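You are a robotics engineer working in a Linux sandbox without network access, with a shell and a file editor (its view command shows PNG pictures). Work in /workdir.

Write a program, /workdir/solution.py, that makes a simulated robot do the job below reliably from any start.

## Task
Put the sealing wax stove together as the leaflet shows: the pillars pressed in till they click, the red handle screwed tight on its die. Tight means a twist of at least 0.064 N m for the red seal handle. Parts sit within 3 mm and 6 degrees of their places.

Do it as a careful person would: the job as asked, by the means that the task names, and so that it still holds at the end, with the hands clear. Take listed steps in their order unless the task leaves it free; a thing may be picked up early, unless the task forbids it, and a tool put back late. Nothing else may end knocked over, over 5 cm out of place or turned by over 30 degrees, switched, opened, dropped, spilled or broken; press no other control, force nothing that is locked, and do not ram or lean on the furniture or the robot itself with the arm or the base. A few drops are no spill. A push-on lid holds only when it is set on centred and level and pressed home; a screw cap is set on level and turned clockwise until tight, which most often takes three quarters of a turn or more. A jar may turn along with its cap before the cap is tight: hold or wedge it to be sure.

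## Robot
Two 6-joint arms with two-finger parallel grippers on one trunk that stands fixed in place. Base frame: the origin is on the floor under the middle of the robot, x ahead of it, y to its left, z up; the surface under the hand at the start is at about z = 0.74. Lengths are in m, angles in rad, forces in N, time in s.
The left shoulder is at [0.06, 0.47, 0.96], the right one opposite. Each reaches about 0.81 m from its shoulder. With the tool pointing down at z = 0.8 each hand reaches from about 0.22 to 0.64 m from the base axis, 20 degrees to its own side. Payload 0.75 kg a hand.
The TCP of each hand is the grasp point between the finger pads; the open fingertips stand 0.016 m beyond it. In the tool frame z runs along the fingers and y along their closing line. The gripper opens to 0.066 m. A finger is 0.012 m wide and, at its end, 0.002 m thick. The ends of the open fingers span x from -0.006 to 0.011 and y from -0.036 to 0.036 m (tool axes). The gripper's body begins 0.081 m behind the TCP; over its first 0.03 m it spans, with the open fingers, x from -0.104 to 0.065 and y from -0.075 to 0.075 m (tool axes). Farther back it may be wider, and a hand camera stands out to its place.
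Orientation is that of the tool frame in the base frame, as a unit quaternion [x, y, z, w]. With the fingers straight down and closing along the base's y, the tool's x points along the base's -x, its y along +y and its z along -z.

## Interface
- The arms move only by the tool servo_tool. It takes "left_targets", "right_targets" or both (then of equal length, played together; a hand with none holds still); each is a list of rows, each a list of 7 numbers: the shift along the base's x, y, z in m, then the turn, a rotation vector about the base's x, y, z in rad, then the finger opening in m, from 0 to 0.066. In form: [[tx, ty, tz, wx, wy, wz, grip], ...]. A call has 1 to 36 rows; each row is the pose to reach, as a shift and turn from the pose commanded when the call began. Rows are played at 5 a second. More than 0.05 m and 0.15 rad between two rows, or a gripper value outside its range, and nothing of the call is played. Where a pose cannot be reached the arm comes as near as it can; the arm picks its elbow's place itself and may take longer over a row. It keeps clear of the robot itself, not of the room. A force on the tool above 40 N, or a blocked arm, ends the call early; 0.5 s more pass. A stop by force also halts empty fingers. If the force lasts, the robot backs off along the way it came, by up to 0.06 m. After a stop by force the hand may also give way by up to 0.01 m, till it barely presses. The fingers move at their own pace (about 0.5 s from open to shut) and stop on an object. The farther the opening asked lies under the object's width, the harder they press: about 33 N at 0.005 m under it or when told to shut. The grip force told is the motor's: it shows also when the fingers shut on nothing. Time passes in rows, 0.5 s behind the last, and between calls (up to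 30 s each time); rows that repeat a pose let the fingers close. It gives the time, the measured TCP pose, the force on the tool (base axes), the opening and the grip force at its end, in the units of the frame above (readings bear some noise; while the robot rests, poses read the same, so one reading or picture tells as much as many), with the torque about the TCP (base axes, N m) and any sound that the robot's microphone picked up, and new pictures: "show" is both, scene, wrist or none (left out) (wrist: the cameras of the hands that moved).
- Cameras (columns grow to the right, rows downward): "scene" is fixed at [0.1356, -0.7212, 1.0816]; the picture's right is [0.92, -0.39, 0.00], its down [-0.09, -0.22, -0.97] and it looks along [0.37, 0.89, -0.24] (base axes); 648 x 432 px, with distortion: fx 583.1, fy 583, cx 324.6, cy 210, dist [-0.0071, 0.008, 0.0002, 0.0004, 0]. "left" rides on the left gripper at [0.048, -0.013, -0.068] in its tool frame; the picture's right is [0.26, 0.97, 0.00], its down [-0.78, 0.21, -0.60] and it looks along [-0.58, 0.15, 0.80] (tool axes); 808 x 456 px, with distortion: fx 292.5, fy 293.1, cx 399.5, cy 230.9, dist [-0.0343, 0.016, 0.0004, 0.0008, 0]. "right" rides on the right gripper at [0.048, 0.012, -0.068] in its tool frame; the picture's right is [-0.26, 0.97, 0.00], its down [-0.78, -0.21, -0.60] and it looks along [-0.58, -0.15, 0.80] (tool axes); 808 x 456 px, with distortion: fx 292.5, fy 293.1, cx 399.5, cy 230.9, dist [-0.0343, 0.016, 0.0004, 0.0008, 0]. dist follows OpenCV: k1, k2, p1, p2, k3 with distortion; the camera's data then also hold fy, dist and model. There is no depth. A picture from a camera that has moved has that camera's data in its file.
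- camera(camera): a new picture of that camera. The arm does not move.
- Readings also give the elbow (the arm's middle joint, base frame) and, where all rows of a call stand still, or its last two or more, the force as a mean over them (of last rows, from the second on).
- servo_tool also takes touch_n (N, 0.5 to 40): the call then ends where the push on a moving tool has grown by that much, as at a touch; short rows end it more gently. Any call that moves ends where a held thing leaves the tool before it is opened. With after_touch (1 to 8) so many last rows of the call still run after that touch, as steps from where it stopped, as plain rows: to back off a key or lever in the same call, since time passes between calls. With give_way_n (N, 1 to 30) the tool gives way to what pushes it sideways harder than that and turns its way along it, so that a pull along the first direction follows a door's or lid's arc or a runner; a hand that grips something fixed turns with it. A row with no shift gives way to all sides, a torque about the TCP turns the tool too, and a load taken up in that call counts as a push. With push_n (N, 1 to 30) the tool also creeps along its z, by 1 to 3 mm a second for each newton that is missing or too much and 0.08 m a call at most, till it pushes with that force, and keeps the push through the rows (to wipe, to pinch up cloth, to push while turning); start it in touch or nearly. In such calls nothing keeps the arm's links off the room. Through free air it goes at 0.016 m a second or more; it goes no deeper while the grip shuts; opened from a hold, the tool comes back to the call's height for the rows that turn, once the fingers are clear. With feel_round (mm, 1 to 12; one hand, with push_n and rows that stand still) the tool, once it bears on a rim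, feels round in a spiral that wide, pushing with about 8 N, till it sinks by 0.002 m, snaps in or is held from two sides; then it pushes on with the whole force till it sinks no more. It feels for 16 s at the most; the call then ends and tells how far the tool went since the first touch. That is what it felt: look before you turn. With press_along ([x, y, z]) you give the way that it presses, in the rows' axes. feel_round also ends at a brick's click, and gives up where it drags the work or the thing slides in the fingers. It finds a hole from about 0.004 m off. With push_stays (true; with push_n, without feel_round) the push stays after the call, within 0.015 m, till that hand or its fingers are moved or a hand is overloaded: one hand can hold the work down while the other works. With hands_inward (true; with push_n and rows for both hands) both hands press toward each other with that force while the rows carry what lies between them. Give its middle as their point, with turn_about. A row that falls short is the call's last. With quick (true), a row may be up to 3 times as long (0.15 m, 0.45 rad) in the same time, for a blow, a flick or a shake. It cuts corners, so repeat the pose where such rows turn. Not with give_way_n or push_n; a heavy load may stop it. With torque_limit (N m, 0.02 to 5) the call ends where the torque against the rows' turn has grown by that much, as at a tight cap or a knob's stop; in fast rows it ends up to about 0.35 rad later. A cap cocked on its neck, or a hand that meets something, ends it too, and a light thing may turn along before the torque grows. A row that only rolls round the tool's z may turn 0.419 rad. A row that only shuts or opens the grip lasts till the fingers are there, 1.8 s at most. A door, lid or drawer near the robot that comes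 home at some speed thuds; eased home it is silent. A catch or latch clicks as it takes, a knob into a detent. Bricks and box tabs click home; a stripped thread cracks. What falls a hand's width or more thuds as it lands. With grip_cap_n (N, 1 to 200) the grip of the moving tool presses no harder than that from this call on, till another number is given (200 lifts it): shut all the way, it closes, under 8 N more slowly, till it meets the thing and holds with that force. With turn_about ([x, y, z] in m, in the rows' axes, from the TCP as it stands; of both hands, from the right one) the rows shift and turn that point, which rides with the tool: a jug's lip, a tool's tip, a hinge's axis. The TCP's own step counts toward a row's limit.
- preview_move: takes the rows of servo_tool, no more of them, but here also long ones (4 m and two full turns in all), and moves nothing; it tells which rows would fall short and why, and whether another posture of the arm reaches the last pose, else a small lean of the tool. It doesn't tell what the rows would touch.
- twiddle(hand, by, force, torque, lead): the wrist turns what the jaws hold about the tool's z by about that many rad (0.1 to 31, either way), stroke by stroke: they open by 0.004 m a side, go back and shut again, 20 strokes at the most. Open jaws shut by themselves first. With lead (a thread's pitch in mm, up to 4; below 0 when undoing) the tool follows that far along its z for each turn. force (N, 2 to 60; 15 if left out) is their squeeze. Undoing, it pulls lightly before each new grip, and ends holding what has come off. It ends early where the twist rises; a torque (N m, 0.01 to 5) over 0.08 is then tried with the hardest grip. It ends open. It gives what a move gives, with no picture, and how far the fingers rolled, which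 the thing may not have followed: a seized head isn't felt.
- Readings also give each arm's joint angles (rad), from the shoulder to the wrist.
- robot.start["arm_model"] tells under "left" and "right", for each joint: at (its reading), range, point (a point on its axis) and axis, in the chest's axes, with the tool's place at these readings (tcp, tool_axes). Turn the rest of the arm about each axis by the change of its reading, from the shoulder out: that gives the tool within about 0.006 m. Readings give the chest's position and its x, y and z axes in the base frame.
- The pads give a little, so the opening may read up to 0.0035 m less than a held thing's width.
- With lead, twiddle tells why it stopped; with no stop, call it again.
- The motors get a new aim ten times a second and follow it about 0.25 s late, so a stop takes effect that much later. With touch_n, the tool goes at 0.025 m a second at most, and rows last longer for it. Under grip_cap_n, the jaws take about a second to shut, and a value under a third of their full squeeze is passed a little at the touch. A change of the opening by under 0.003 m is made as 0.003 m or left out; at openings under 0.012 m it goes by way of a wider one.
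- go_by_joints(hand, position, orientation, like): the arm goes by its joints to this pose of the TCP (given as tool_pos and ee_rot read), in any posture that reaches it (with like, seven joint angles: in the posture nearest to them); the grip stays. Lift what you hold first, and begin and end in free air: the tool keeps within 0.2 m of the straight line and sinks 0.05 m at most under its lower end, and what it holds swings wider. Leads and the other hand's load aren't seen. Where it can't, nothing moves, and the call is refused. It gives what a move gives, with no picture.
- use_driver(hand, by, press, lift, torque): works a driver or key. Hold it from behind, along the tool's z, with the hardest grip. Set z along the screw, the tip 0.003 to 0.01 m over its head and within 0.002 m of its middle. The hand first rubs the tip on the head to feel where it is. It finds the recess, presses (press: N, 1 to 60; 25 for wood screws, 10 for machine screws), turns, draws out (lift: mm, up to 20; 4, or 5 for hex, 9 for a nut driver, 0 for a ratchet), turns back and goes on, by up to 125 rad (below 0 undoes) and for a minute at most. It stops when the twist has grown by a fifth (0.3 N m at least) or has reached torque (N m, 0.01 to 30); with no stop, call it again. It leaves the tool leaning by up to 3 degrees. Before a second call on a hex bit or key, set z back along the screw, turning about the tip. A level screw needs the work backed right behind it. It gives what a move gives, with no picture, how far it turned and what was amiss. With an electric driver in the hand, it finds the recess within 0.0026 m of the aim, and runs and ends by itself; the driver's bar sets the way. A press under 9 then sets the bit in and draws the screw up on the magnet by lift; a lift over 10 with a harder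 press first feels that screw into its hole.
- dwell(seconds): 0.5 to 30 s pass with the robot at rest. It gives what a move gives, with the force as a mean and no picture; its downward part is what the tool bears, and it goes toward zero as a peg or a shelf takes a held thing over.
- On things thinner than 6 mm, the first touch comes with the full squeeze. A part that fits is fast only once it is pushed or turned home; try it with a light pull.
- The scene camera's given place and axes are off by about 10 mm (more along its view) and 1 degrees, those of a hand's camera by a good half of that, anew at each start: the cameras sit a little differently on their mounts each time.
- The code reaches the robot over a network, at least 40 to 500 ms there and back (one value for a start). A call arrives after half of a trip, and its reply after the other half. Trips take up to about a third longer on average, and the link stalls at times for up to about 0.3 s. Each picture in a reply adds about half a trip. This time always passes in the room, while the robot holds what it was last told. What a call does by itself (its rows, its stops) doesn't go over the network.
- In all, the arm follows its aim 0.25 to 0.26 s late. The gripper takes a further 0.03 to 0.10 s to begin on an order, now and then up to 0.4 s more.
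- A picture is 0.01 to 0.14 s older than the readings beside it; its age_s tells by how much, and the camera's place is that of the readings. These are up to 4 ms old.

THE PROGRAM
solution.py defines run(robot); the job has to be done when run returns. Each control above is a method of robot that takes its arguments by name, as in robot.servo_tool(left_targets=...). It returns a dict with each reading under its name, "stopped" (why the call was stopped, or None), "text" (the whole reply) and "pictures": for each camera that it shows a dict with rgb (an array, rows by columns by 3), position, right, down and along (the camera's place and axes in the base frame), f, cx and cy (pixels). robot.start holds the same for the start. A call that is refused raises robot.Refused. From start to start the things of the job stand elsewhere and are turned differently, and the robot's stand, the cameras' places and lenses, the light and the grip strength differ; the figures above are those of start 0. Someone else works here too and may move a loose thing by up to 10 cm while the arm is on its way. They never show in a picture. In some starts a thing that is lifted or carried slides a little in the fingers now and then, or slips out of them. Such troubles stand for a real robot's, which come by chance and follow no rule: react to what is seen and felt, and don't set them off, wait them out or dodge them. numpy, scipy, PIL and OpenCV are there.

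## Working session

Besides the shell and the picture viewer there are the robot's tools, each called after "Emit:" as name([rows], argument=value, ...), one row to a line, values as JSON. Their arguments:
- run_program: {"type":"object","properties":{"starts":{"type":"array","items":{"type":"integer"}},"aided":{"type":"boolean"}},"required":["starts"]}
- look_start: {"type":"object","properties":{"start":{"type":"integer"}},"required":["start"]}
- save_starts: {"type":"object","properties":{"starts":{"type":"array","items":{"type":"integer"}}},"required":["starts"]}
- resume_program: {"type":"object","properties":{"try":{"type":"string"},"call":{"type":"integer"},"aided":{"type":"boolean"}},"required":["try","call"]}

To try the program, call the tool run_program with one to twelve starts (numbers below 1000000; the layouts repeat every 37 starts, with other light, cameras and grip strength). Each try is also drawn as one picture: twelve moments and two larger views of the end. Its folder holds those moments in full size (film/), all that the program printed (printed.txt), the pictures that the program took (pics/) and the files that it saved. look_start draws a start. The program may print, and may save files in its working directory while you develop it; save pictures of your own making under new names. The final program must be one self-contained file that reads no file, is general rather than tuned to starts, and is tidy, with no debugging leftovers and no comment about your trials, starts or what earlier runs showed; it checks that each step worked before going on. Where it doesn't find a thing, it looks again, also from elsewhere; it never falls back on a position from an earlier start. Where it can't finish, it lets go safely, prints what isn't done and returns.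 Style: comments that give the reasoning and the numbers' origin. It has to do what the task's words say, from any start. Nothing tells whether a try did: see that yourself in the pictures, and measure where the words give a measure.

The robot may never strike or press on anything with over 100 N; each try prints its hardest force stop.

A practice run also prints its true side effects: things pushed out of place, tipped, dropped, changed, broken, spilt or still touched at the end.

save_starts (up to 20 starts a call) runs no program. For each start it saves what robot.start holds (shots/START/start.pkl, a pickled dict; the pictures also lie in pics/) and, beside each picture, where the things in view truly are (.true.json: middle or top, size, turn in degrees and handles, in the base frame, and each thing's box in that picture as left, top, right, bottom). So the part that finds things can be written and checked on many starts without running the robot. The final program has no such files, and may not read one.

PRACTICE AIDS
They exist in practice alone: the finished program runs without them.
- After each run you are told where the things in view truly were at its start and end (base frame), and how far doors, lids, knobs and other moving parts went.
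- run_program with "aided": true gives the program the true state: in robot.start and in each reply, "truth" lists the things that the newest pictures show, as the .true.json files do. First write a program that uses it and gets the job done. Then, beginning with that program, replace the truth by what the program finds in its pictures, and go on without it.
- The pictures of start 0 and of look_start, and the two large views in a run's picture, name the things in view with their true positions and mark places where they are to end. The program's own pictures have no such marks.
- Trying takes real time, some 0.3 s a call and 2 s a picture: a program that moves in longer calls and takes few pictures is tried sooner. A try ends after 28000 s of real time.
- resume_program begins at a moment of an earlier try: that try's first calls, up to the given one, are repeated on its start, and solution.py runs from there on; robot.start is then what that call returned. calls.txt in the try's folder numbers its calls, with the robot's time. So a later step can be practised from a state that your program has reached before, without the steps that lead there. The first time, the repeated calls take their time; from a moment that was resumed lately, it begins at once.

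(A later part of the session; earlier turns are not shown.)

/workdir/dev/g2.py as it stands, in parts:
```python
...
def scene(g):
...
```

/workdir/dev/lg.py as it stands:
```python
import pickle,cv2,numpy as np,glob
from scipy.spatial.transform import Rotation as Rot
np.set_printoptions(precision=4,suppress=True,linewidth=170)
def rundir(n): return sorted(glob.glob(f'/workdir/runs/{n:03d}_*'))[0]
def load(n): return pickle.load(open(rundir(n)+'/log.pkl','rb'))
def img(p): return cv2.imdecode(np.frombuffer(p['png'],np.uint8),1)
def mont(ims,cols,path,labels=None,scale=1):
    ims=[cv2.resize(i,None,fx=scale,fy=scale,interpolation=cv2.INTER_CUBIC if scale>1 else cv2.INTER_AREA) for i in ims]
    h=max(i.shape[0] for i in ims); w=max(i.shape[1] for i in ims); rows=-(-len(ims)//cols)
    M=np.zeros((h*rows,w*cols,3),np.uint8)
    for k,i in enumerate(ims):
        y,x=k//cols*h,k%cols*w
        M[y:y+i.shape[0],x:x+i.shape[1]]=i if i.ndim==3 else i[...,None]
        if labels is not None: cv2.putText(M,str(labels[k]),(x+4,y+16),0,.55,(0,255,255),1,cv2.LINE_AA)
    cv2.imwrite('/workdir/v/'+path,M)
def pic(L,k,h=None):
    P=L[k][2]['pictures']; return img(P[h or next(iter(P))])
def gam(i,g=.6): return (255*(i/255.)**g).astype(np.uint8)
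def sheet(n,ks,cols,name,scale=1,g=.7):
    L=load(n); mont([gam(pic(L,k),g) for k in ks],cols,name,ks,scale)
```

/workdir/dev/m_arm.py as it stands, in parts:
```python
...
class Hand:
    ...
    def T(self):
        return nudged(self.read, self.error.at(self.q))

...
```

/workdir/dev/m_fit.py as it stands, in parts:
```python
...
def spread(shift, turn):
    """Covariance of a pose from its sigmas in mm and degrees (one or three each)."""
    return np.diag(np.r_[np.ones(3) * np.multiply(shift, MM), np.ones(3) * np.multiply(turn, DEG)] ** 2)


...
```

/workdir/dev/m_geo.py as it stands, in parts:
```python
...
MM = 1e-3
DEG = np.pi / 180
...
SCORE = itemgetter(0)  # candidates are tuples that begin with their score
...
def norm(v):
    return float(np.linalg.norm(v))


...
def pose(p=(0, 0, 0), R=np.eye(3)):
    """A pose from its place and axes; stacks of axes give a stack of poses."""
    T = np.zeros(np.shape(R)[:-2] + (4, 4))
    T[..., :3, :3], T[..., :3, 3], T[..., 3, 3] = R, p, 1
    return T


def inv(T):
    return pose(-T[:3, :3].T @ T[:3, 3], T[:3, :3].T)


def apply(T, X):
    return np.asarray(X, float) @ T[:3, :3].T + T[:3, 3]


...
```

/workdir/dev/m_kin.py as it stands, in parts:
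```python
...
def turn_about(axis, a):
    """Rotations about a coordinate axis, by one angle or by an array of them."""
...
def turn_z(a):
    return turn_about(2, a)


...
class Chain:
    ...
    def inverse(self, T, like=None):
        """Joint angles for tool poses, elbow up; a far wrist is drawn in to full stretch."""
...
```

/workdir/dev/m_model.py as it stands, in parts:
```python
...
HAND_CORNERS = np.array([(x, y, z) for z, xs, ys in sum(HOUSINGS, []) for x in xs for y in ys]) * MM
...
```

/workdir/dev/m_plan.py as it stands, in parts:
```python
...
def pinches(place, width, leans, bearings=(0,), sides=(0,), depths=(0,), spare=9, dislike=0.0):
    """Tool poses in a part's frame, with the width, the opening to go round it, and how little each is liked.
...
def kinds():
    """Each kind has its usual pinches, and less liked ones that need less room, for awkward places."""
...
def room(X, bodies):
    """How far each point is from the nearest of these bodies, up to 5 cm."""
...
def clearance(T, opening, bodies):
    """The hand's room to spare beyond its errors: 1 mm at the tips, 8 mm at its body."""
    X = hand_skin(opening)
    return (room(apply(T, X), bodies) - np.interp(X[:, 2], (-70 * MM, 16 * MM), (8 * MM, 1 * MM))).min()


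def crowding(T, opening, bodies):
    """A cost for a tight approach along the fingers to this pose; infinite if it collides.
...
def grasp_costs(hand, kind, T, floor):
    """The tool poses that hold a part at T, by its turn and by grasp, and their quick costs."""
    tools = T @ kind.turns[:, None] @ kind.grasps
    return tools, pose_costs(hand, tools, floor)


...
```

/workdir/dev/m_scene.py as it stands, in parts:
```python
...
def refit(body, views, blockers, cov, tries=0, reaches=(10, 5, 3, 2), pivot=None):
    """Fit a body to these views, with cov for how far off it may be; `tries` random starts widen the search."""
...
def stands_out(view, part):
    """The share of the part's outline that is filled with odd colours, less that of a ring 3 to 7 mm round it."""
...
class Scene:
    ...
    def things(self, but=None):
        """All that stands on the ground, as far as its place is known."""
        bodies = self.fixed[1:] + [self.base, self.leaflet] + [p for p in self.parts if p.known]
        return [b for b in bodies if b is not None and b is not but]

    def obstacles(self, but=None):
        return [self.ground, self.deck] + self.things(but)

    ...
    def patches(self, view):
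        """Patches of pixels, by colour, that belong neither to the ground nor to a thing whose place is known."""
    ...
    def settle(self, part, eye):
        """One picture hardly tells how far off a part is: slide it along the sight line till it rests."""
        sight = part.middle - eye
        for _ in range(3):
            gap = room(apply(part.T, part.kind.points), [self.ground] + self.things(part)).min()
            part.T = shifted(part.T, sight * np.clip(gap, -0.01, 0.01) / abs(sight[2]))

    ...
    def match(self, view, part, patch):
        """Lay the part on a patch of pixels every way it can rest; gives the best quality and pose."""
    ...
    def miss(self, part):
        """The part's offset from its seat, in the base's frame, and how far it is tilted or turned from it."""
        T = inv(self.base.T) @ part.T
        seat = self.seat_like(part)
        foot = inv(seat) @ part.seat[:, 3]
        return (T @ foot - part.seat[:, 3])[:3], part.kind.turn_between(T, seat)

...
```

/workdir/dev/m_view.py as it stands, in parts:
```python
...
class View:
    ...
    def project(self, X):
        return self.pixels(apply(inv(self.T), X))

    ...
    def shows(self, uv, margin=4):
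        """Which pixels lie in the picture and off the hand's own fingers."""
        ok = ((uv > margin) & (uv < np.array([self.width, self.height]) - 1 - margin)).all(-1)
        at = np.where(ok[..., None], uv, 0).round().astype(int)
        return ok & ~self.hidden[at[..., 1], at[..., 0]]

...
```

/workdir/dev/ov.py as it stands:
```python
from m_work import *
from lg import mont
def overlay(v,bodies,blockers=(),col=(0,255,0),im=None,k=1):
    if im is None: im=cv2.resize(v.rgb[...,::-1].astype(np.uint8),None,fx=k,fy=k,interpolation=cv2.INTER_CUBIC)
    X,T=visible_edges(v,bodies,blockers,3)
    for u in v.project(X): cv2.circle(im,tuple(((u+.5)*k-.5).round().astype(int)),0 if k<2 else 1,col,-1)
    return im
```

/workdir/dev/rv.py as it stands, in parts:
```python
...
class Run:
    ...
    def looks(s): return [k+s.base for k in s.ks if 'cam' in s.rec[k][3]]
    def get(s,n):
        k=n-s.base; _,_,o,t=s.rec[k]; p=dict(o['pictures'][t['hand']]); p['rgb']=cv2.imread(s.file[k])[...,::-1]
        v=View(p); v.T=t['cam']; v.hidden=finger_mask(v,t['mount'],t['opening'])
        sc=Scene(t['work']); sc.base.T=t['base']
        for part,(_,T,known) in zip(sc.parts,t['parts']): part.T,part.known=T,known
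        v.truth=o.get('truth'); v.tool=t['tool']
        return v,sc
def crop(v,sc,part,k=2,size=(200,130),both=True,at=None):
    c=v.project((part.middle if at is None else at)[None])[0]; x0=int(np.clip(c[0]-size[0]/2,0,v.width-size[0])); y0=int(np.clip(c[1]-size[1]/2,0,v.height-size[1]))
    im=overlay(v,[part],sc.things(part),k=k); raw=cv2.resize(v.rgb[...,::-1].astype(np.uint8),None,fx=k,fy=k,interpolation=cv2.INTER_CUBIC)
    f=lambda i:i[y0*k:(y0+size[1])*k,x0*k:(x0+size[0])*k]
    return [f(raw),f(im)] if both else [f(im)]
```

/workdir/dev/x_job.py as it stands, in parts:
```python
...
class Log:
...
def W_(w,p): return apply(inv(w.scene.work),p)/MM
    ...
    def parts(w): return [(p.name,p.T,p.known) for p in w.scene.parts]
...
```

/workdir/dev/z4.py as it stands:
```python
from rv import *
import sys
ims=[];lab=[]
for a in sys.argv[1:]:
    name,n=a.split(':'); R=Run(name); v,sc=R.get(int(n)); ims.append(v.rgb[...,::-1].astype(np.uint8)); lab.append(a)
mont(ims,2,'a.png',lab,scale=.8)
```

View /workdir/v/a.png

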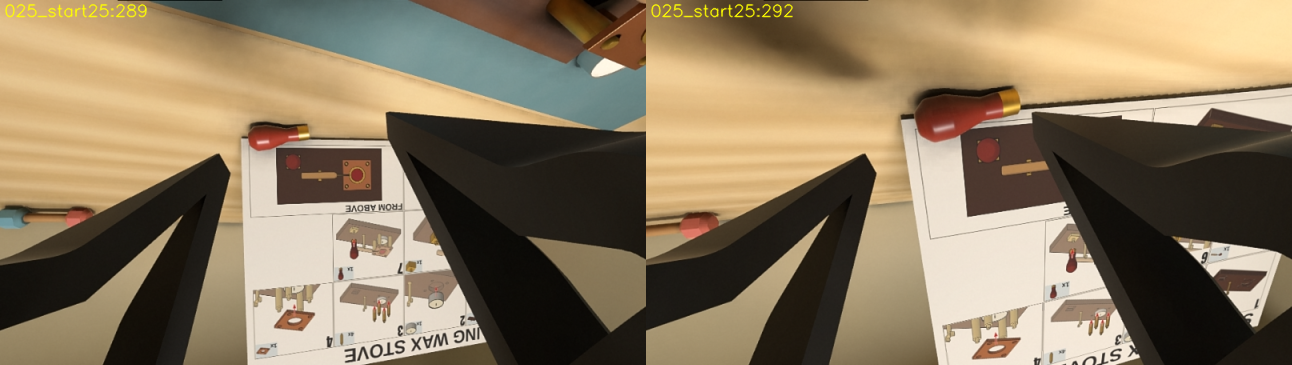

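```bash
cd /workdir/dev; cat m_arm.py; sed -n '/^class Chain/,/^class /p' m_kin.py
```

```text
from m_kin import *
# ------------------------------------------------------------ moving one hand

OPEN = 0.066
ROWS_A_CALL = 36
STIFFNESS = np.array([43, 265, 227, 10, 37, 10])  # N m per rad, of each joint


class Play:
    """How far each joint rests from its command: sag, and friction either way.

    lag = sag * lever + bias - way * (friction + loaded * |lever|), where way is
    the sign of the joint's last movement.  The four figures per joint start from
    measured means (mrad) and are learnt from every free move.
    """

    MEAN = np.array([[0, 0, 1.5, 0], [27, 0, 4, 14], [9, 0, 3, 6],
                     [4, 0, 3, 0], [4, 0, 4, 0], [0, 0, 3, 0]]) * 1e-3
    SIGMA = np.array([[0, 1, 1, 0], [8, 4, 3, 5], [5, 3, 3, 3],
                      [4, 2, 2, 1], [4, 2, 2, 1], [0, 2, 2, 0]]) * 1e-3
    SCATTER = 3e-3

    def __init__(self, chain):
        self.chain, self.figures = chain, self.MEAN.copy()
        self.cov = np.array([np.diag(s ** 2) for s in self.SIGMA])

    def terms(self, q, way):
        lever = self.chain.levers(q)
        return np.c_[lever, np.ones(6), -way, -way * np.abs(lever)]

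    def lag(self, q, way):
        return (self.terms(q, way) * self.figures).sum(1)

    def learn(self, q, way, lag):
        for j, h in enumerate(self.terms(q, way)):
            miss = lag[j] - h @ self.figures[j]
            if abs(way[j]) == 1 and abs(miss) < 0.03:
                gain = self.cov[j] @ h / (h @ self.cov[j] @ h + self.SCATTER ** 2)
                self.figures[j] += gain * miss
                self.cov[j] += np.diag(self.SIGMA[j] ** 2) * 0.01 - np.outer(gain, h @ self.cov[j])


def between(A, B, shift, turn):
    """Poses from A (left out) to B in steps of at most this shift and turn."""
    d = change(A, B)
    n = max(1, int(np.ceil(max(norm(d[:3]) / shift, norm(d[3:]) / turn))))
    return [nudged(A, d * k / n) for k in range(1, n + 1)]


class Hand:
    """One arm with its gripper and camera.  T is where the tool truly is."""

    def __init__(self, robot, name):
        self.robot, self.name = robot, name
        start = robot.start
        self.chain = Chain(start["arm_model"][name], np.array(start["chest position"]))
        self.held, self.hold, self.held_width, self.planned_cost = None, None, None, None
        self.grip, self.heard, self.bad_poses = OPEN, "", []
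        self.take_in(start)
        self.error, self.play = PoseError(self.chain, self.q), Play(self.chain)
        self.command, self.in_step = self.read, False
        self.mount = inv(self.read) @ View(start["pictures"][name]).told

    def take_in(self, reply):
        self.reply = reply
        R = Rotation.from_quat(reply[self.name + "_ee_rot"]).as_matrix()
        self.read = pose(reply[self.name + "_tool_pos"], R)
        angles = np.delete(reply[self.name + "_joint angles"], 2) * self.chain.signs
        self.q = self.chain.inverse(self.read, angles)
        self.opening = reply[self.name + "_grip_width"]
        self.heard += reply.get("heard", "") + " "

    @property
    def T(self):
        return nudged(self.read, self.error.at(self.q))

    def joints_for(self, T, like):
        """The joint readings at which the tool truly lies at T."""
        q = self.chain.inverse(T, like)
        for _ in range(2):
            q = self.chain.inverse(nudged(T, -self.error.at(q)), q)
        return q

    def send(self, commands, grip=None, **options):
        """Play these commanded poses, in as many calls as it takes; tells what stopped them."""
        self.grip = self.grip if grip is None else float(np.clip(grip, 0, OPEN))
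        queue = list(commands)
        while queue:
            # A row may be 0.05 m and 0.15 rad long; a rotation vector folds over at half a turn.
            rows = [np.zeros(6)]
            while queue and len(rows) <= ROWS_A_CALL and norm(rows[-1][3:]) < 2.6:
                step = change(self.command, queue[0]) - rows[-1]
                parts = np.ceil(max(norm(step[:3]) / 0.0495, norm(step[3:]) / 0.149, 1))
                rows.append(rows[-1] + step / parts)
                if parts == 1:
                    queue.pop(0)
            targets = [row.tolist() + [self.grip] for row in rows[1:]]
            self.take_in(self.robot.servo_tool(**{self.name + "_targets": targets}, **options))
            if self.reply["stopped"] or "out of reach" in self.reply["text"]:
                # The robot then takes the measured pose for its command.
                self.command, self.in_step = self.read, False
                return self.reply["stopped"] or "out of reach"
            self.command = nudged(self.command, rows[-1])
        return None

    def squeeze(self, opening, force=200):
        """Move the fingers alone; such a row lasts till they are there."""
        self.send([self.command], grip=opening, grip_cap_n=force)

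    def commanded(self, q, way, push=(0, 0, 0)):
        """The pose to command for the joints to read q while the tool pushes with this force."""
        torque = self.chain.jacobian(q)[:3].T @ push
        return self.chain.forward(q - self.play.lag(q, way) + torque / STIFFNESS)

    def follow(self, path, settle=True, push=(0, 0, 0), free=True, **options):
        """Play joint angles, leading each joint by its sag and friction."""
        start, way, commands = self.q, np.zeros(6), []
        for before, q in zip([start] + path, path):
            way = np.clip(way + (q - before) / 0.002, -1, 1)
            commands.append(self.commanded(q, way, push))
        if not settle:
            return self.send(commands, **options)
        # A joint left at the edge of its friction creeps on, so the lead is taken back on arrival.
        stopped = self.send(commands + commands[-1:] * 2 + [self.commanded(path[-1], np.zeros(6))], **options)
        if free and self.in_step:
            moved = (np.abs(self.q - start) > 0.01) * way
            self.play.learn(self.q, moved, self.q - self.chain.inverse(commands[-1], self.q))
        return stopped

    def line(self, waypoints, step):
        """Joint angles that take the tool straight through these true poses."""
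        path, here, q = [], self.T, self.q
        for goal in waypoints:
            for T in between(here, goal, step, 4 * step):
                q = self.joints_for(T, q)
                path.append(q)
            here = goal
        return path

    def move(self, *waypoints, step=0.03, **options):
        return self.follow(self.line(waypoints, step), **options)

    def swing(self, stops, **options):
        """Go through free air from one set of joint angles to the next, at a brisk pace."""
        path = []
        for a, b in zip([self.q] + stops, stops):
            poses = [self.chain.forward(q) for q in np.linspace(a, b, 5)]
            pace = max(max(norm(d[:3]) / 0.044, norm(d[3:]) / 0.125) for d in map(change, poses, poses[1:]))
            path += list(np.linspace(a, b, 2 + int(max(4 * pace, np.abs(b - a).max() / 0.15)))[1:])
        stopped = self.follow(path, **options)
        if not self.in_step and not self.reply["stopped"]:
            self.fix_command(self.commanded(self.q, np.zeros(6)) if stopped else self.command)
        return stopped

    def fix_command(self, C):
        """Rows count from the command, which isn't told; going by the joints sets it outright."""
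        try:
            self.take_in(self.robot.go_by_joints(
                hand=self.name, position=C[:3, 3].tolist(), like=np.insert(self.q * self.chain.signs, 2, 0).tolist(),
                orientation=Rotation.from_matrix(C[:3, :3]).as_quat().tolist()))
            self.command, self.in_step = C, not self.reply["stopped"]
        except self.robot.Refused:
            pass

    def strain(self, T):
        """How awkward each of these true tool poses is to work at."""
        return self.chain.strain(self.chain.inverse(T @ inv(self.T) @ self.read))

    def centred(self, point):
        """The tool's pose, moved along its closing line till this point is midway between the pads."""
        T = self.T
        return shifted(T, T[:3, 1] * (T[:3, 1] @ (point - T[:3, 3])))

    def heading(self, p):
        return np.arctan2(*(p - self.chain.shoulder)[1::-1])

    def viewpoints(self, p, distance, aside=0.0):
        """Tool poses from which the camera sees this point above the fingertips, and their costs."""
        sight = self.mount[:3, 3] + distance * self.mount[:3, :3] @ unit([0, -0.3, 1])
        leans = np.arange(-15, 60, 5) * DEG
        poses = np.array([pose(p - R @ sight, R) for R in leaning(self.heading(p), leans, aside)])
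        return poses, self.strain(poses) + (leans / 0.7) ** 2

    def calibrate(self):
        """Find how the camera sits on the hand; tells whether the fingers showed well enough."""
        view = View(self.robot.camera(camera=self.name)["pictures"][self.name])
        mount, share = find_mount(view, inv(self.read) @ view.told, self.opening)
        self.mount = mount
        return share > 0.7

    def picture(self):
        view = View(self.robot.camera(camera=self.name)["pictures"][self.name])
        view.T, view.hidden = self.T @ self.mount, finger_mask(view, self.mount, self.opening)
        return view

    def locate(self, view, landmarks, blockers, guess=None):
        """Correct the hand's pose by the landmarks in its newest picture; tells whether they showed."""
        cov, pivot = self.error.advance(self.q), self.T[:3, 3]
        view.T = self.T @ self.mount

        def sample(v):
            return visible_edges(v, landmarks, blockers)

        prior, starts = view.T, [view.T if guess is None else guess]
        fit = best_fit([view], sample, view, starts, cov, (8, 4, 2), pivot)
        # A true fit meets 80 to 95 % of the edges; with fewer it may have caught on the wrong ones.
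        if fit.share < 0.8:
            starts, view.T = [view.T], prior
            starts += likely_poses([view], sample, view, 2 * cov, pivot, 3) + likely_poses([view], sample, view, cov, pivot, 1.5)
            fit = best_fit([view], sample, view, starts, cov, (6, 3, 2), pivot)
        view.fit = fit
        found = fit.share > 0.5 and fit.count > 20
        if found:
            self.error.correct(change(self.read, view.T @ inv(self.mount)), fit.info)
        view.T = self.T @ self.mount
        return found
class Chain:
    """Forward and inverse kinematics of one arm, in the robot's base frame."""

    def __init__(self, model, chest):
        point = np.array(model["point"], float)
        self.shoulder = point[1] + chest
        upper = point[3] - point[1]
        self.upper = norm(upper)
        self.fore = norm(point[5] - point[3])
        self.hand = norm(model["tcp"] - point[5])
        # The upper arm is cranked: its line leans ahead of the shoulder's reading.
        ahead = np.cross(unit(model["axis"][1]), EZ)
        self.crank = np.arctan2(upper @ ahead, upper[2]) - model["at"][1]
        self.limits = np.array(model["range"], float)[[0, 1, 3, 4, 5, 6]]
        # One arm is the other's mirror image: it counts its z joints the other way.
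        mirror = np.sign(model["axis"][0][2])
        self.signs = np.array([mirror, 1, 1, mirror, 1, mirror])

    def frames(self, q):
        """The tool's pose, and each joint's axis and a point on it."""
        waist = turn_z(q[0])
        elbow = self.shoulder + waist @ turn_y(q[1] + self.crank)[:, 2] * self.upper
        fore = waist @ turn_y(q[1] + q[2])
        wrist = elbow + fore[:, 2] * self.fore
        rolled = fore @ turn_z(q[3])
        R = rolled @ turn_y(q[4]) @ turn_z(q[5])
        axes = np.array([EZ, waist[:, 1], waist[:, 1], fore[:, 2], rolled[:, 1], R[:, 2]])
        points = np.array([self.shoulder, self.shoulder, elbow, wrist, wrist, wrist])
        return pose(wrist + R[:, 2] * self.hand, R), axes, points

    def forward(self, q):
        return self.frames(q)[0]

    def jacobian(self, q):
        T, axes, points = self.frames(q)
        return np.vstack([np.cross(axes, T[:3, 3] - points).T, axes.T])

    def to_wrist(self, T):
        return T[..., :3, 3] - T[..., :3, 2] * self.hand - self.shoulder

    def inverse(self, T, like=None):
        """Joint angles for tool poses, elbow up; a far wrist is drawn in to full stretch."""
        x, y, z = np.moveaxis(self.to_wrist(T), -1, 0)
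        a, b = self.upper, self.fore
        bend = np.arccos(np.clip((x * x + y * y + z * z - a * a - b * b) / (2 * a * b), -1, 1))
        lift = np.arctan2(b * np.sin(bend), a + b * np.cos(bend))
        q1, q2, q3 = np.arctan2(y, x), np.arctan2(np.hypot(x, y), z) - lift - self.crank, bend + self.crank
        R = (turn_z(q1) @ turn_y(q2 + q3)).swapaxes(-1, -2) @ T[..., :3, :3]
        q4, q5 = np.arctan2(R[..., 1, 2], R[..., 0, 2]), np.arccos(np.clip(R[..., 2, 2], -1, 1))
        q6 = np.arctan2(R[..., 2, 1], -R[..., 2, 0])
        # The wrist has two postures for each pose; take the one nearer to `like`.
        flip = np.abs(wrap(q4 - (0.0 if like is None else like[3]))) > np.pi / 2
        return np.stack([q1, q2, q3, wrap(q4 + np.pi * flip), q5 * (1 - 2 * flip), wrap(q6 + np.pi * flip)], -1)

    def strain(self, q):
        """How awkward these postures are for fine work; infinite beyond the joints' range."""
        spare = np.minimum(q - self.limits[:, 0], self.limits[:, 1] - q) - (0, 0.03, 0.05, 0, 0.1, 0.15)
        bend = q[..., 2] - self.crank
        # A stretched arm steers coarsely, and a straight wrist can't steer sideways.
        cost = (np.clip(0.8 - bend, 0, None) / 0.4) ** 2 + 0.15 * q[..., 3] ** 2 + 0.05 * q[..., 5] ** 2
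        cost += (0.2 + np.sin(q[..., 3]) ** 2) * 2 * np.exp(-(q[..., 4] / 0.25) ** 2)
        return np.where((spare.min(-1) > 0) & (bend > 0.3), cost, np.inf)

    def levers(self, q):
        """Gravity's pull on each joint, as a share of its pull on the stretched arm."""
        T, axes, points = self.frames(q)
        # Rough shares of the arm's weight: at the elbow, the wrist and mid-hand.
        weights = ((0.40, points[2], 2), (0.35, points[3], 3), (0.25, (points[3] + T[:3, 3]) / 2, 6))
        torque = np.zeros(6)
        for share, place, joints in weights:
            torque[:joints] += share * (np.cross(place - points[:joints], -EZ) * axes[:joints]).sum(1)
        return torque / np.array([1, 0.5, 0.2, 0.025, 0.025, 1])


class PoseError:
```

```bash
cd /workdir/dev; cat > ck.py <<'E'
from x_job import *
import x_job
np.set_printoptions(precision=2,suppress=True,linewidth=190)
def load(run,n):
    m=types.ModuleType('sol'); m.__dict__.update(vars(x_job)); sys.modules['sol']=m
    w,_=pickle.load(open('/workdir/runs/%s/ck_%03d.pkl'%(run,n),'rb')); K=kinds()
    for p in w.scene.parts: p.kind=K[p.name]
    return w
E
cat > h1.py <<'E'
from ck import *
w=load('025_start25',317); sc=w.scene; p=sc.handle; h=w.hands[1]
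print(W_(w,p.middle),p.T[:3,2],'leaflet',W_(w,sc.leaflet.T[:3,3]),sc.leaflet.T[:3,0], 'gap',room(apply(p.T,p.kind.points),[sc.leaflet]).min()/MM)
tools,c=grasp_costs(h,p.kind,p.T,sc.floor)
print(np.isfinite(c).sum(),c.size,np.sort(c,axis=None)[:5])
B=sc.obstacles(p)
for k in np.argsort(c,axis=None)[:400:25]:
    i=np.unravel_index(k,c.shape); T=tools[i]
    if c[i]==np.inf: break
    print(i[1],'%.1f'%c[i],'z',T[:3,2],'side %.0f'%(np.arcsin(T[2,1])/DEG),'gape %.0f'%(p.kind.gapes[i[1]]/MM),[(b.name,round(clearance(T,p.kind.gapes[i[1]],[b])/MM,1)) for b in B if clearance(T,p.kind.gapes[i[1]],[b])<.002])
ok=[(c[i]+crowding(tools[i],p.kind.gapes[i[1]],B),i) for i in zip(*np.nonzero(np.isfinite(c)))]
print(sorted(ok)[:3])
print(max((clearance(tools[i],p.kind.gapes[i[1]],B)/MM,i,c[i]) for _,i in ok))
E
python h1.py
```

```text
[ 213.19 -124.53    4.42] [ 0.23 -0.96  0.14] leaflet [194.78  41.77  -7.03] [ 0.98  0.19 -0.  ] gap 2.223382466231442
0 5904 [inf inf inf inf inf]
[]Traceback (most recent call last):
  File "/workdir/dev/h1.py", line 13, in <module>
    print(max((clearance(tools[i],p.kind.gapes[i[1]],B)/MM,i,c[i]) for _,i in ok))
          ~~~^^^^^^^^^^^^^^^^^^^^^^^^^^^^^^^^^^^^^^^^^^^^^^^^^^^^^^^^^^^^^^^^^^^^
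ValueError: max() iterable argument is empty
```

```bash
cd /workdir/dev; cat > h1.py <<'E'
from ck import *
w=load('025_start25',317); sc=w.scene; p=sc.handle; h=w.hands[1]; B=sc.obstacles(p)
print(h.chain.upper,h.chain.fore,h.chain.hand,h.chain.shoulder,p.middle)
for z,wd in ((52,27),(24.6,14.5),(6,17)):
  print('pinch at',z)
  for lean in (10,20,30,40,50,60,70):
    G=pinches((0,0,z),wd,[lean,-lean],range(0,360,5),depths=(-2,),spare=4)
    T=p.T@G[0]; T=T[T[:,2,2]<0]
    q=h.chain.inverse(T@inv(h.T)@h.read); bend=q[:,2]-h.chain.crank
    spare=(np.minimum(q-h.chain.limits[:,0],h.chain.limits[:,1]-q)).min(1)
    zc=(T[:,2,:3]@HAND_CORNERS.T+T[:,2,3:]).min(1)-sc.floor
    side=np.arcsin(T[:,2,1])/DEG
    ok=(bend>.05)&(spare>0)&(zc>-.002)
    print(lean,[(int(side[k]),round(bend[k],2),int(zc[k]/MM),round(clearance(T[k],G[2][0],B)/MM,1)) for k in np.nonzero(ok)[0]][:7])
E
python h1.py | sed 's/np.float64//g'
```

```text
0.3058070143080436 0.3000355145645262 0.19972668825172063 [ 0.06 -0.47  0.96] [ 0.72 -0.1   0.75]
pinch at 52
10 []
20 []
30 []
40 []
50 []
60 []
70 []
pinch at 24.6
10 []
20 []
30 []
40 []
50 []
60 []
70 []
pinch at 6
10 []
20 []
30 []
40 []
50 []
60 []
70 []
```

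```bash
cd /workdir/dev; ls ../runs/025_start25/film | head -3; ls ../shots 2>/dev/null | head -50 | tr '\n' ' '; python - <<'E'
import pickle
for d in ('025_start25','022_start25'):
  b,rec=pickle.load(open('/workdir/runs/%s/log.pkl'%d,'rb'))
  print([(n,round(r[2]['time']),t['centre']) for n,r in enumerate(rec[:60]) for t in r[2].get('truth') or [] if 'red' in t['name']][:14])
E
python z4.py 025_start25:4 2>/dev/null; python - <<'E'
import cv2,glob,numpy as np
fs=sorted(glob.glob('/workdir/runs/025_start25/pics/*.png'))[:9]; print([f.split('/')[-1] for f in fs])
ims=[cv2.resize(cv2.imread(f),(520,300)) for f in fs if 'left' not in f][:6]
while len(ims)<6: ims.append(ims[0]*0)
cv2.imwrite('/workdir/v/a.png',np.vstack([np.hstack(ims[:3]),np.hstack(ims[3:6])]))
E
```

```text
00_0s.png
01_48s.png
02_73s.png
0 1 10 11 12 13 14 15 16 17 18 19 2 20 21 22 23 24 25 26 27 28 29 3 30 31 32 33 34 35 36 37 38 4 5 6 7 74 8 9 ['000_left.png', '000_right.png', '000_scene.png', '003_right.png', '004_right.png', '008_left.png', '009_left.png', '013_right.png', '016_right.png']Traceback (most recent call last):
  File "<stdin>", line 4, in <module>
KeyError: 'time'
```

View /workdir/v/a.png

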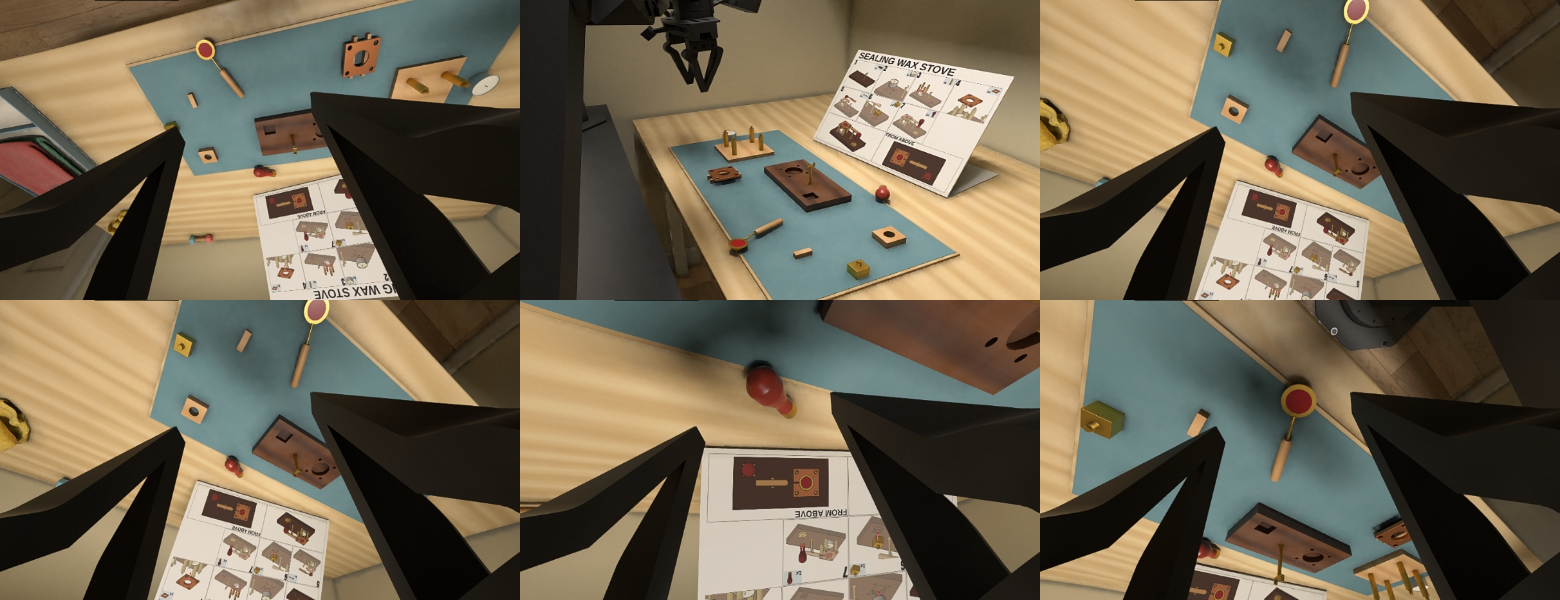

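```bash
cd /workdir/dev; python - <<'E'
import pickle,glob,json
for d in ('025_start25','022_start25'):
  b,rec=pickle.load(open('/workdir/runs/%s/log.pkl'%d,'rb')); T=0; L=[]
  for n,r in enumerate(rec[:60]):
    T=r[2].get('time',T)
    if r[2].get('pictures'): L+=[(n,round(T),t['centre'],t['yaw']) for t in r[2].get('truth') or [] if 'red seal' in t['name']]
  print(L[:12])
# start places of loose parts in all the layouts
for s in range(37):
    T={}
    for f in glob.glob('/workdir/shots/%d/pics/*.true.json'%s):
        j=json.load(open(f)); j=j if isinstance(j,list) else j.get('things',j)
        for t in j: T[t['name']]=t
    c=T['wax project board']['centre']; h=[t for n,t in T.items() if 'red seal' in n]
    if h: h=h[0]; print(s,[round((h['centre'][0]-c[0]-.05)*1000),round((h['centre'][1]-c[1]+.02)*1000)],h['tilt'],end='; ')
E
```

```text
[(0, 0, [0.624, -0.076, 0.757], 50.0), (3, 4, [0.624, -0.076, 0.757], 50.0), (4, 4, [0.624, -0.076, 0.757], 50.0), (7, 8, [0.624, -0.076, 0.757], 50.0), (8, 8, [0.624, -0.076, 0.757], 50.0), (11, 25, [0.624, -0.076, 0.757], 50.0), (13, 29, [0.624, -0.076, 0.757], 50.0), (16, 36, [0.624, -0.076, 0.757], 50.0), (18, 39, [0.624, -0.076, 0.757], 50.0), (20, 42, [0.624, -0.076, 0.757], 50.0), (22, 44, [0.624, -0.076, 0.757], 50.0), (25, 49, [0.624, -0.076, 0.757], 50.0)]
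[(0, 0, [0.624, -0.076, 0.757], 50.0), (3, 4, [0.624, -0.076, 0.757], 50.0), (4, 4, [0.624, -0.076, 0.757], 50.0), (7, 8, [0.624, -0.076, 0.757], 50.0), (8, 8, [0.624, -0.076, 0.757], 50.0), (11, 25, [0.624, -0.076, 0.757], 50.0), (13, 30, [0.624, -0.076, 0.757], 50.0), (16, 37, [0.624, -0.076, 0.757], 50.0), (18, 40, [0.624, -0.076, 0.757], 50.0), (20, 43, [0.624, -0.076, 0.757], 50.0), (22, 45, [0.624, -0.076, 0.757], 50.0), (25, 50, [0.624, -0.076, 0.757], 50.0)]
0 [-218, -39] 92; 1 [-96, -80] 83; 2 [-118, -49] 83; 3 [-137, -142] 83; 4 [164, -223] 82; 5 [97, -156] 83; 6 [-174, -208] 83; 7 [15, -329] 92; 8 [-22, -237] 83; 9 [-83, -185] 82; 10 [45, -181] 83; 11 [-113, -36] 83; 12 [88, -145] 81; 13 [-62, -262] 83; 14 [91, -128] 83; 15 [125, -258] 92; 16 [7, -329] 92; 17 [85, -265] 83; 18 [-224, -60] 88; 19 [123, -207] 92; 20 [64, -333] 92; 21 [119, -119] 92; 22 [160, -185] 83; 23 [-100, -281] 83; 24 [111, -164] 75; 25 [119, -106] 75; 26 [-136, -65] 83; 27 [-32, -128] 83; 28 [-161, -52] 83; 29 [95, -141] 83; 30 [118, -133] 75; 31 [-174, -44] 83; 32 [117, -69] 75; 33 [85, -293] 83; 34 [-192, -228] 80; 35 [-200, -65] 82; 36 [-51, -289] 83; 
```

```bash
cd /workdir/dev; python - <<'E'
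import pickle,glob,json
for d in ('025_start25','022_start25'):
  b,rec=pickle.load(open('/workdir/runs/%s/log.pkl'%d,'rb')); T=0; L=[]
  for n,r in enumerate(rec[:60]):
    T=r[2].get('time',T)
    if r[2].get('pictures') and n>20: L+=[(n,round(T),t['centre'][:2]) for t in r[2].get('truth') or [] if 'red seal' in t['name']]
  print(L[:9])
E
grep -E "^(2[0-9]|3[0-9]) (move|---|grip|PLAN)" ../runs/022_start25/log.txt | cut -c1-120; for s in 24 30 32; do ls -d ../runs/0[12]*_start$s | tr '\n' ' '; done; python - <<'E'
import cv2,glob,numpy as np
fs=sorted(glob.glob('/workdir/runs/022_start25/film/*.png'))[:4]; print(fs)
ims=[cv2.resize(cv2.imread(f),(520,340)) for f in fs]
cv2.imwrite('/workdir/v/a.png',np.hstack(ims[:3]))
E
```

```text
[(22, 44, [0.624, -0.076]), (25, 49, [0.624, -0.076]), (31, 60, [0.624, -0.076]), (32, 60, [0.624, -0.076]), (34, 63, [0.624, -0.076]), (35, 63, [0.624, -0.076]), (37, 66, [0.624, -0.076]), (39, 68, [0.624, -0.076]), (41, 70, [0.624, -0.076])]
[(22, 45, [0.624, -0.076]), (25, 50, [0.624, -0.076]), (27, 54, [0.624, -0.076]), (29, 56, [0.624, -0.076]), (31, 59, [0.624, -0.076]), (34, 63, [0.624, -0.076]), (36, 66, [0.624, -0.076]), (38, 69, [0.624, -0.076]), (40, 71, [0.716, -0.096])]
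21 move l t45 off [-0.4 -0.7  1.8 -0.1 -0.1 -0.2] F [-4.0, 1.2, -2.8] g56.0 q [-0.2  0.5  2.   0.   0.5 -0. ]
23 grip l t48 off [ 0.5 -0.   0.4 -0.1 -0.1  0.1] F [2.0, -1.5, -0.3] g36.7 q [-0.2  0.5  2.   0.   0.5 -0. ]
24 move l t50 off [ 0.5 -0.1  2.6 -0.  -0.2 -0. ] F [-0.6, -0.8, -8.2] g36.7 q [-0.2  0.3  2.   0.   0.6 -0. ]
26 move l t54 off [-1.6 -0.3  2.4  0.1  0.1 -0.2] F [-4.1, 3.6, -2.9] g36.7 q [-0.7  0.9  1.  -0.   1.1  0. ]
28 move l t56 off [ 0.9  0.7 -0.2  0.1  0.   0.3] F [-6.1, 5.8, -2.6] g36.7 q [-0.7  0.9  1.   0.   1.   0. ]
30 move l t59 off [-0.3  0.5  0.6  0.1  0.  -0.1] F [-6.3, 4.8, -2.4] g36.5 q [-0.7  0.9  1.   0.   1.   0. ]
32 move l t61 off [ 1.1 -1.1  4.3 -0.3 -0.5 -0. ] F [1.7, -2.1, -6.9] g36.5 q [-0.7  0.9  1.   0.   1.1  0. ]
33 move l t63 off [ 1.3 -1.1  6.1 -0.2 -0.4  0. ] F [3.4, -3.5, 0.6] g36.5 q [-0.7  1.   0.7  0.   1.4 -0.5]
35 move l t66 off [ 0.8  1.2  3.1 -0.1  0.  -0.1] F [-9.0, 7.3, -0.9] g36.5 q [-0.7  1.   0.7  0.   1.3 -0.5]
37 move l t69 off [ 0.4 -0.5  2.8 -0.2 -0.1  0.1] F [-12.1, 10.2, -1.1] g36.5 q [-0.7  1.1  0.7  0.   1.3 -0.5]
39 move l t71 off [-0.2 -0.  -0.9  0.2 -0.1 -0.2] F [5.4, -4.2, -2.2] g36.5 q [-0.7  1.1  0.7  0.   1.3 -0.5]
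../runs/014_start24 ../runs/019_start24 ../runs/014_start30 ../runs/025_start30 ../runs/025_start32 ['/workdir/runs/022_start25/film/00_0s.png', '/workdir/runs/022_start25/film/01_48s.png', '/workdir/runs/022_start25/film/02_83s.png', '/workdir/runs/022_start25/film/03_122s.png']
```

```bash
cd /workdir/dev; cat > h2.py <<'E'
from rv import *
import re
res={}
for d in sorted(glob.glob('/workdir/runs/02[25]_*')):
    name=os.path.basename(d); R=Run(name); seen=set()
    for line in open(d+'/log.txt'):
        m=re.match(r'(\d+)\s+sight (tea light|pillar|hob|spoon|die|handle) True (\S+).* at \[([^\]]*)\].* miss \[([^\]]*)\] (\S+) true \[([^\]]*)\]',line)
        if not m: continue
        n=int(m[1]); kind=m[2]; at=np.array(m[4].split(),float); true=np.array(m[7].split(),float); miss=np.array(m[5].split(),float)
        real=norm(at-true)<12
        key=(kind,real); c=sum(1 for k in seen if k[:2]==key)
        if c>=(2 if real else 5): continue
        seen.add(key+(n,))
        v,sc=R.get(n); p=min((p for p in sc.parts if p.name==kind),key=lambda p:norm(apply(inv(sc.work),p.middle)/MM-at))
        for q in sc.parts: q.seated=q is not p and sc.parts.index(q)<sc.parts.index(p)
        p.known=False; sc.patches(v); res.setdefault(key,[]).append((round(stands_out(v,p),2),miss[2]))
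for k,a in sorted(res.items()):
    a=np.array(a); print(k,len(a),'stands',np.percentile(a[:,0],[0,5,25,50,100]).round(2).tolist(),'z',np.percentile(a[:,1],[0,5,50,95,100]).round(1).tolist())
E
time python h2.py
```

```text
('die', False) 5 stands [-0.01, -0.0, 0.02, 0.23, 0.5] z [-2.7, -2.6, -0.8, 0.3, 0.5]
('die', True) 14 stands [0.42, 0.47, 0.64, 0.66, 0.9] z [-2.9, -2.1, 0.3, 1.2, 1.4]
('handle', True) 22 stands [0.38, 0.39, 0.54, 0.64, 0.72] z [2.4, 2.9, 3.6, 4.6, 5.1]
('hob', True) 30 stands [-0.05, 0.01, 0.13, 0.15, 0.41] z [-0.6, -0.4, -0.1, 4.2, 7.5]
('pillar', True) 40 stands [-0.07, 0.53, 0.74, 0.81, 0.91] z [-0.2, 0.2, 1.6, 2.3, 2.8]
('spoon', True) 28 stands [-0.04, -0.01, 0.2, 0.33, 0.82] z [-1.2, -0.5, 0.0, 2.4, 3.6]
('tea light', False) 2 stands [-0.18, -0.18, -0.16, -0.14, -0.1] z [-5.7, -5.6, -4.8, -4.0, -3.9]
('tea light', True) 19 stands [0.15, 0.18, 0.64, 0.66, 0.82] z [-0.3, -0.2, 1.2, 2.1, 2.5]
real	1m9.015s
user	1m19.098s
sys	0m1.977s
```

```bash
cd /workdir/dev; cp m_*.py /workdir/bak1/ ; cat > h3.py <<'E'
from rv import *
R=Run('025_start32')
for n in R.looks():
    if 224<n<260:
        v,sc=R.get(n); t=[t for t in v.truth if 'melting' in t['name']]
        if not t: continue
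        p=sc.spoon; c=np.array(t[0]['centre']); d=norm(c-v.eye)
        if d>.3 or not v.shows(v.project(c[None]))[0]: continue
        best=[]
        for roll in (157,-157):
          for yaw in (-83,97):
            Rm=turn_z(yaw*DEG)@turn_about(0,roll*DEG); p.T=pose(c-Rm@np.array([45,0,11])*MM,Rm)
            f=refit(p,[v],sc.things(p),spread(6,10),4000); sc.settle(p,v.eye); f=refit(p,[v],sc.things(p),spread(1,5))
            best.append((f.share,f.count,Rotation.from_matrix(p.T[:3,:3]).as_euler('ZYX',degrees=True).round().tolist(),p.T))
        b=max(best,key=SCORE); print(n,'%.2f'%d,b[:3]); p.T=b[3]; ims=crop(v,sc,p,size=(260,170)); mont(ims,2,'a.png',['',''])
E
python h3.py
```

```text
234 0.29 (np.float64(0.4681880100728848), np.float64(177.0), [-83.0, -0.0, -157.0])
```

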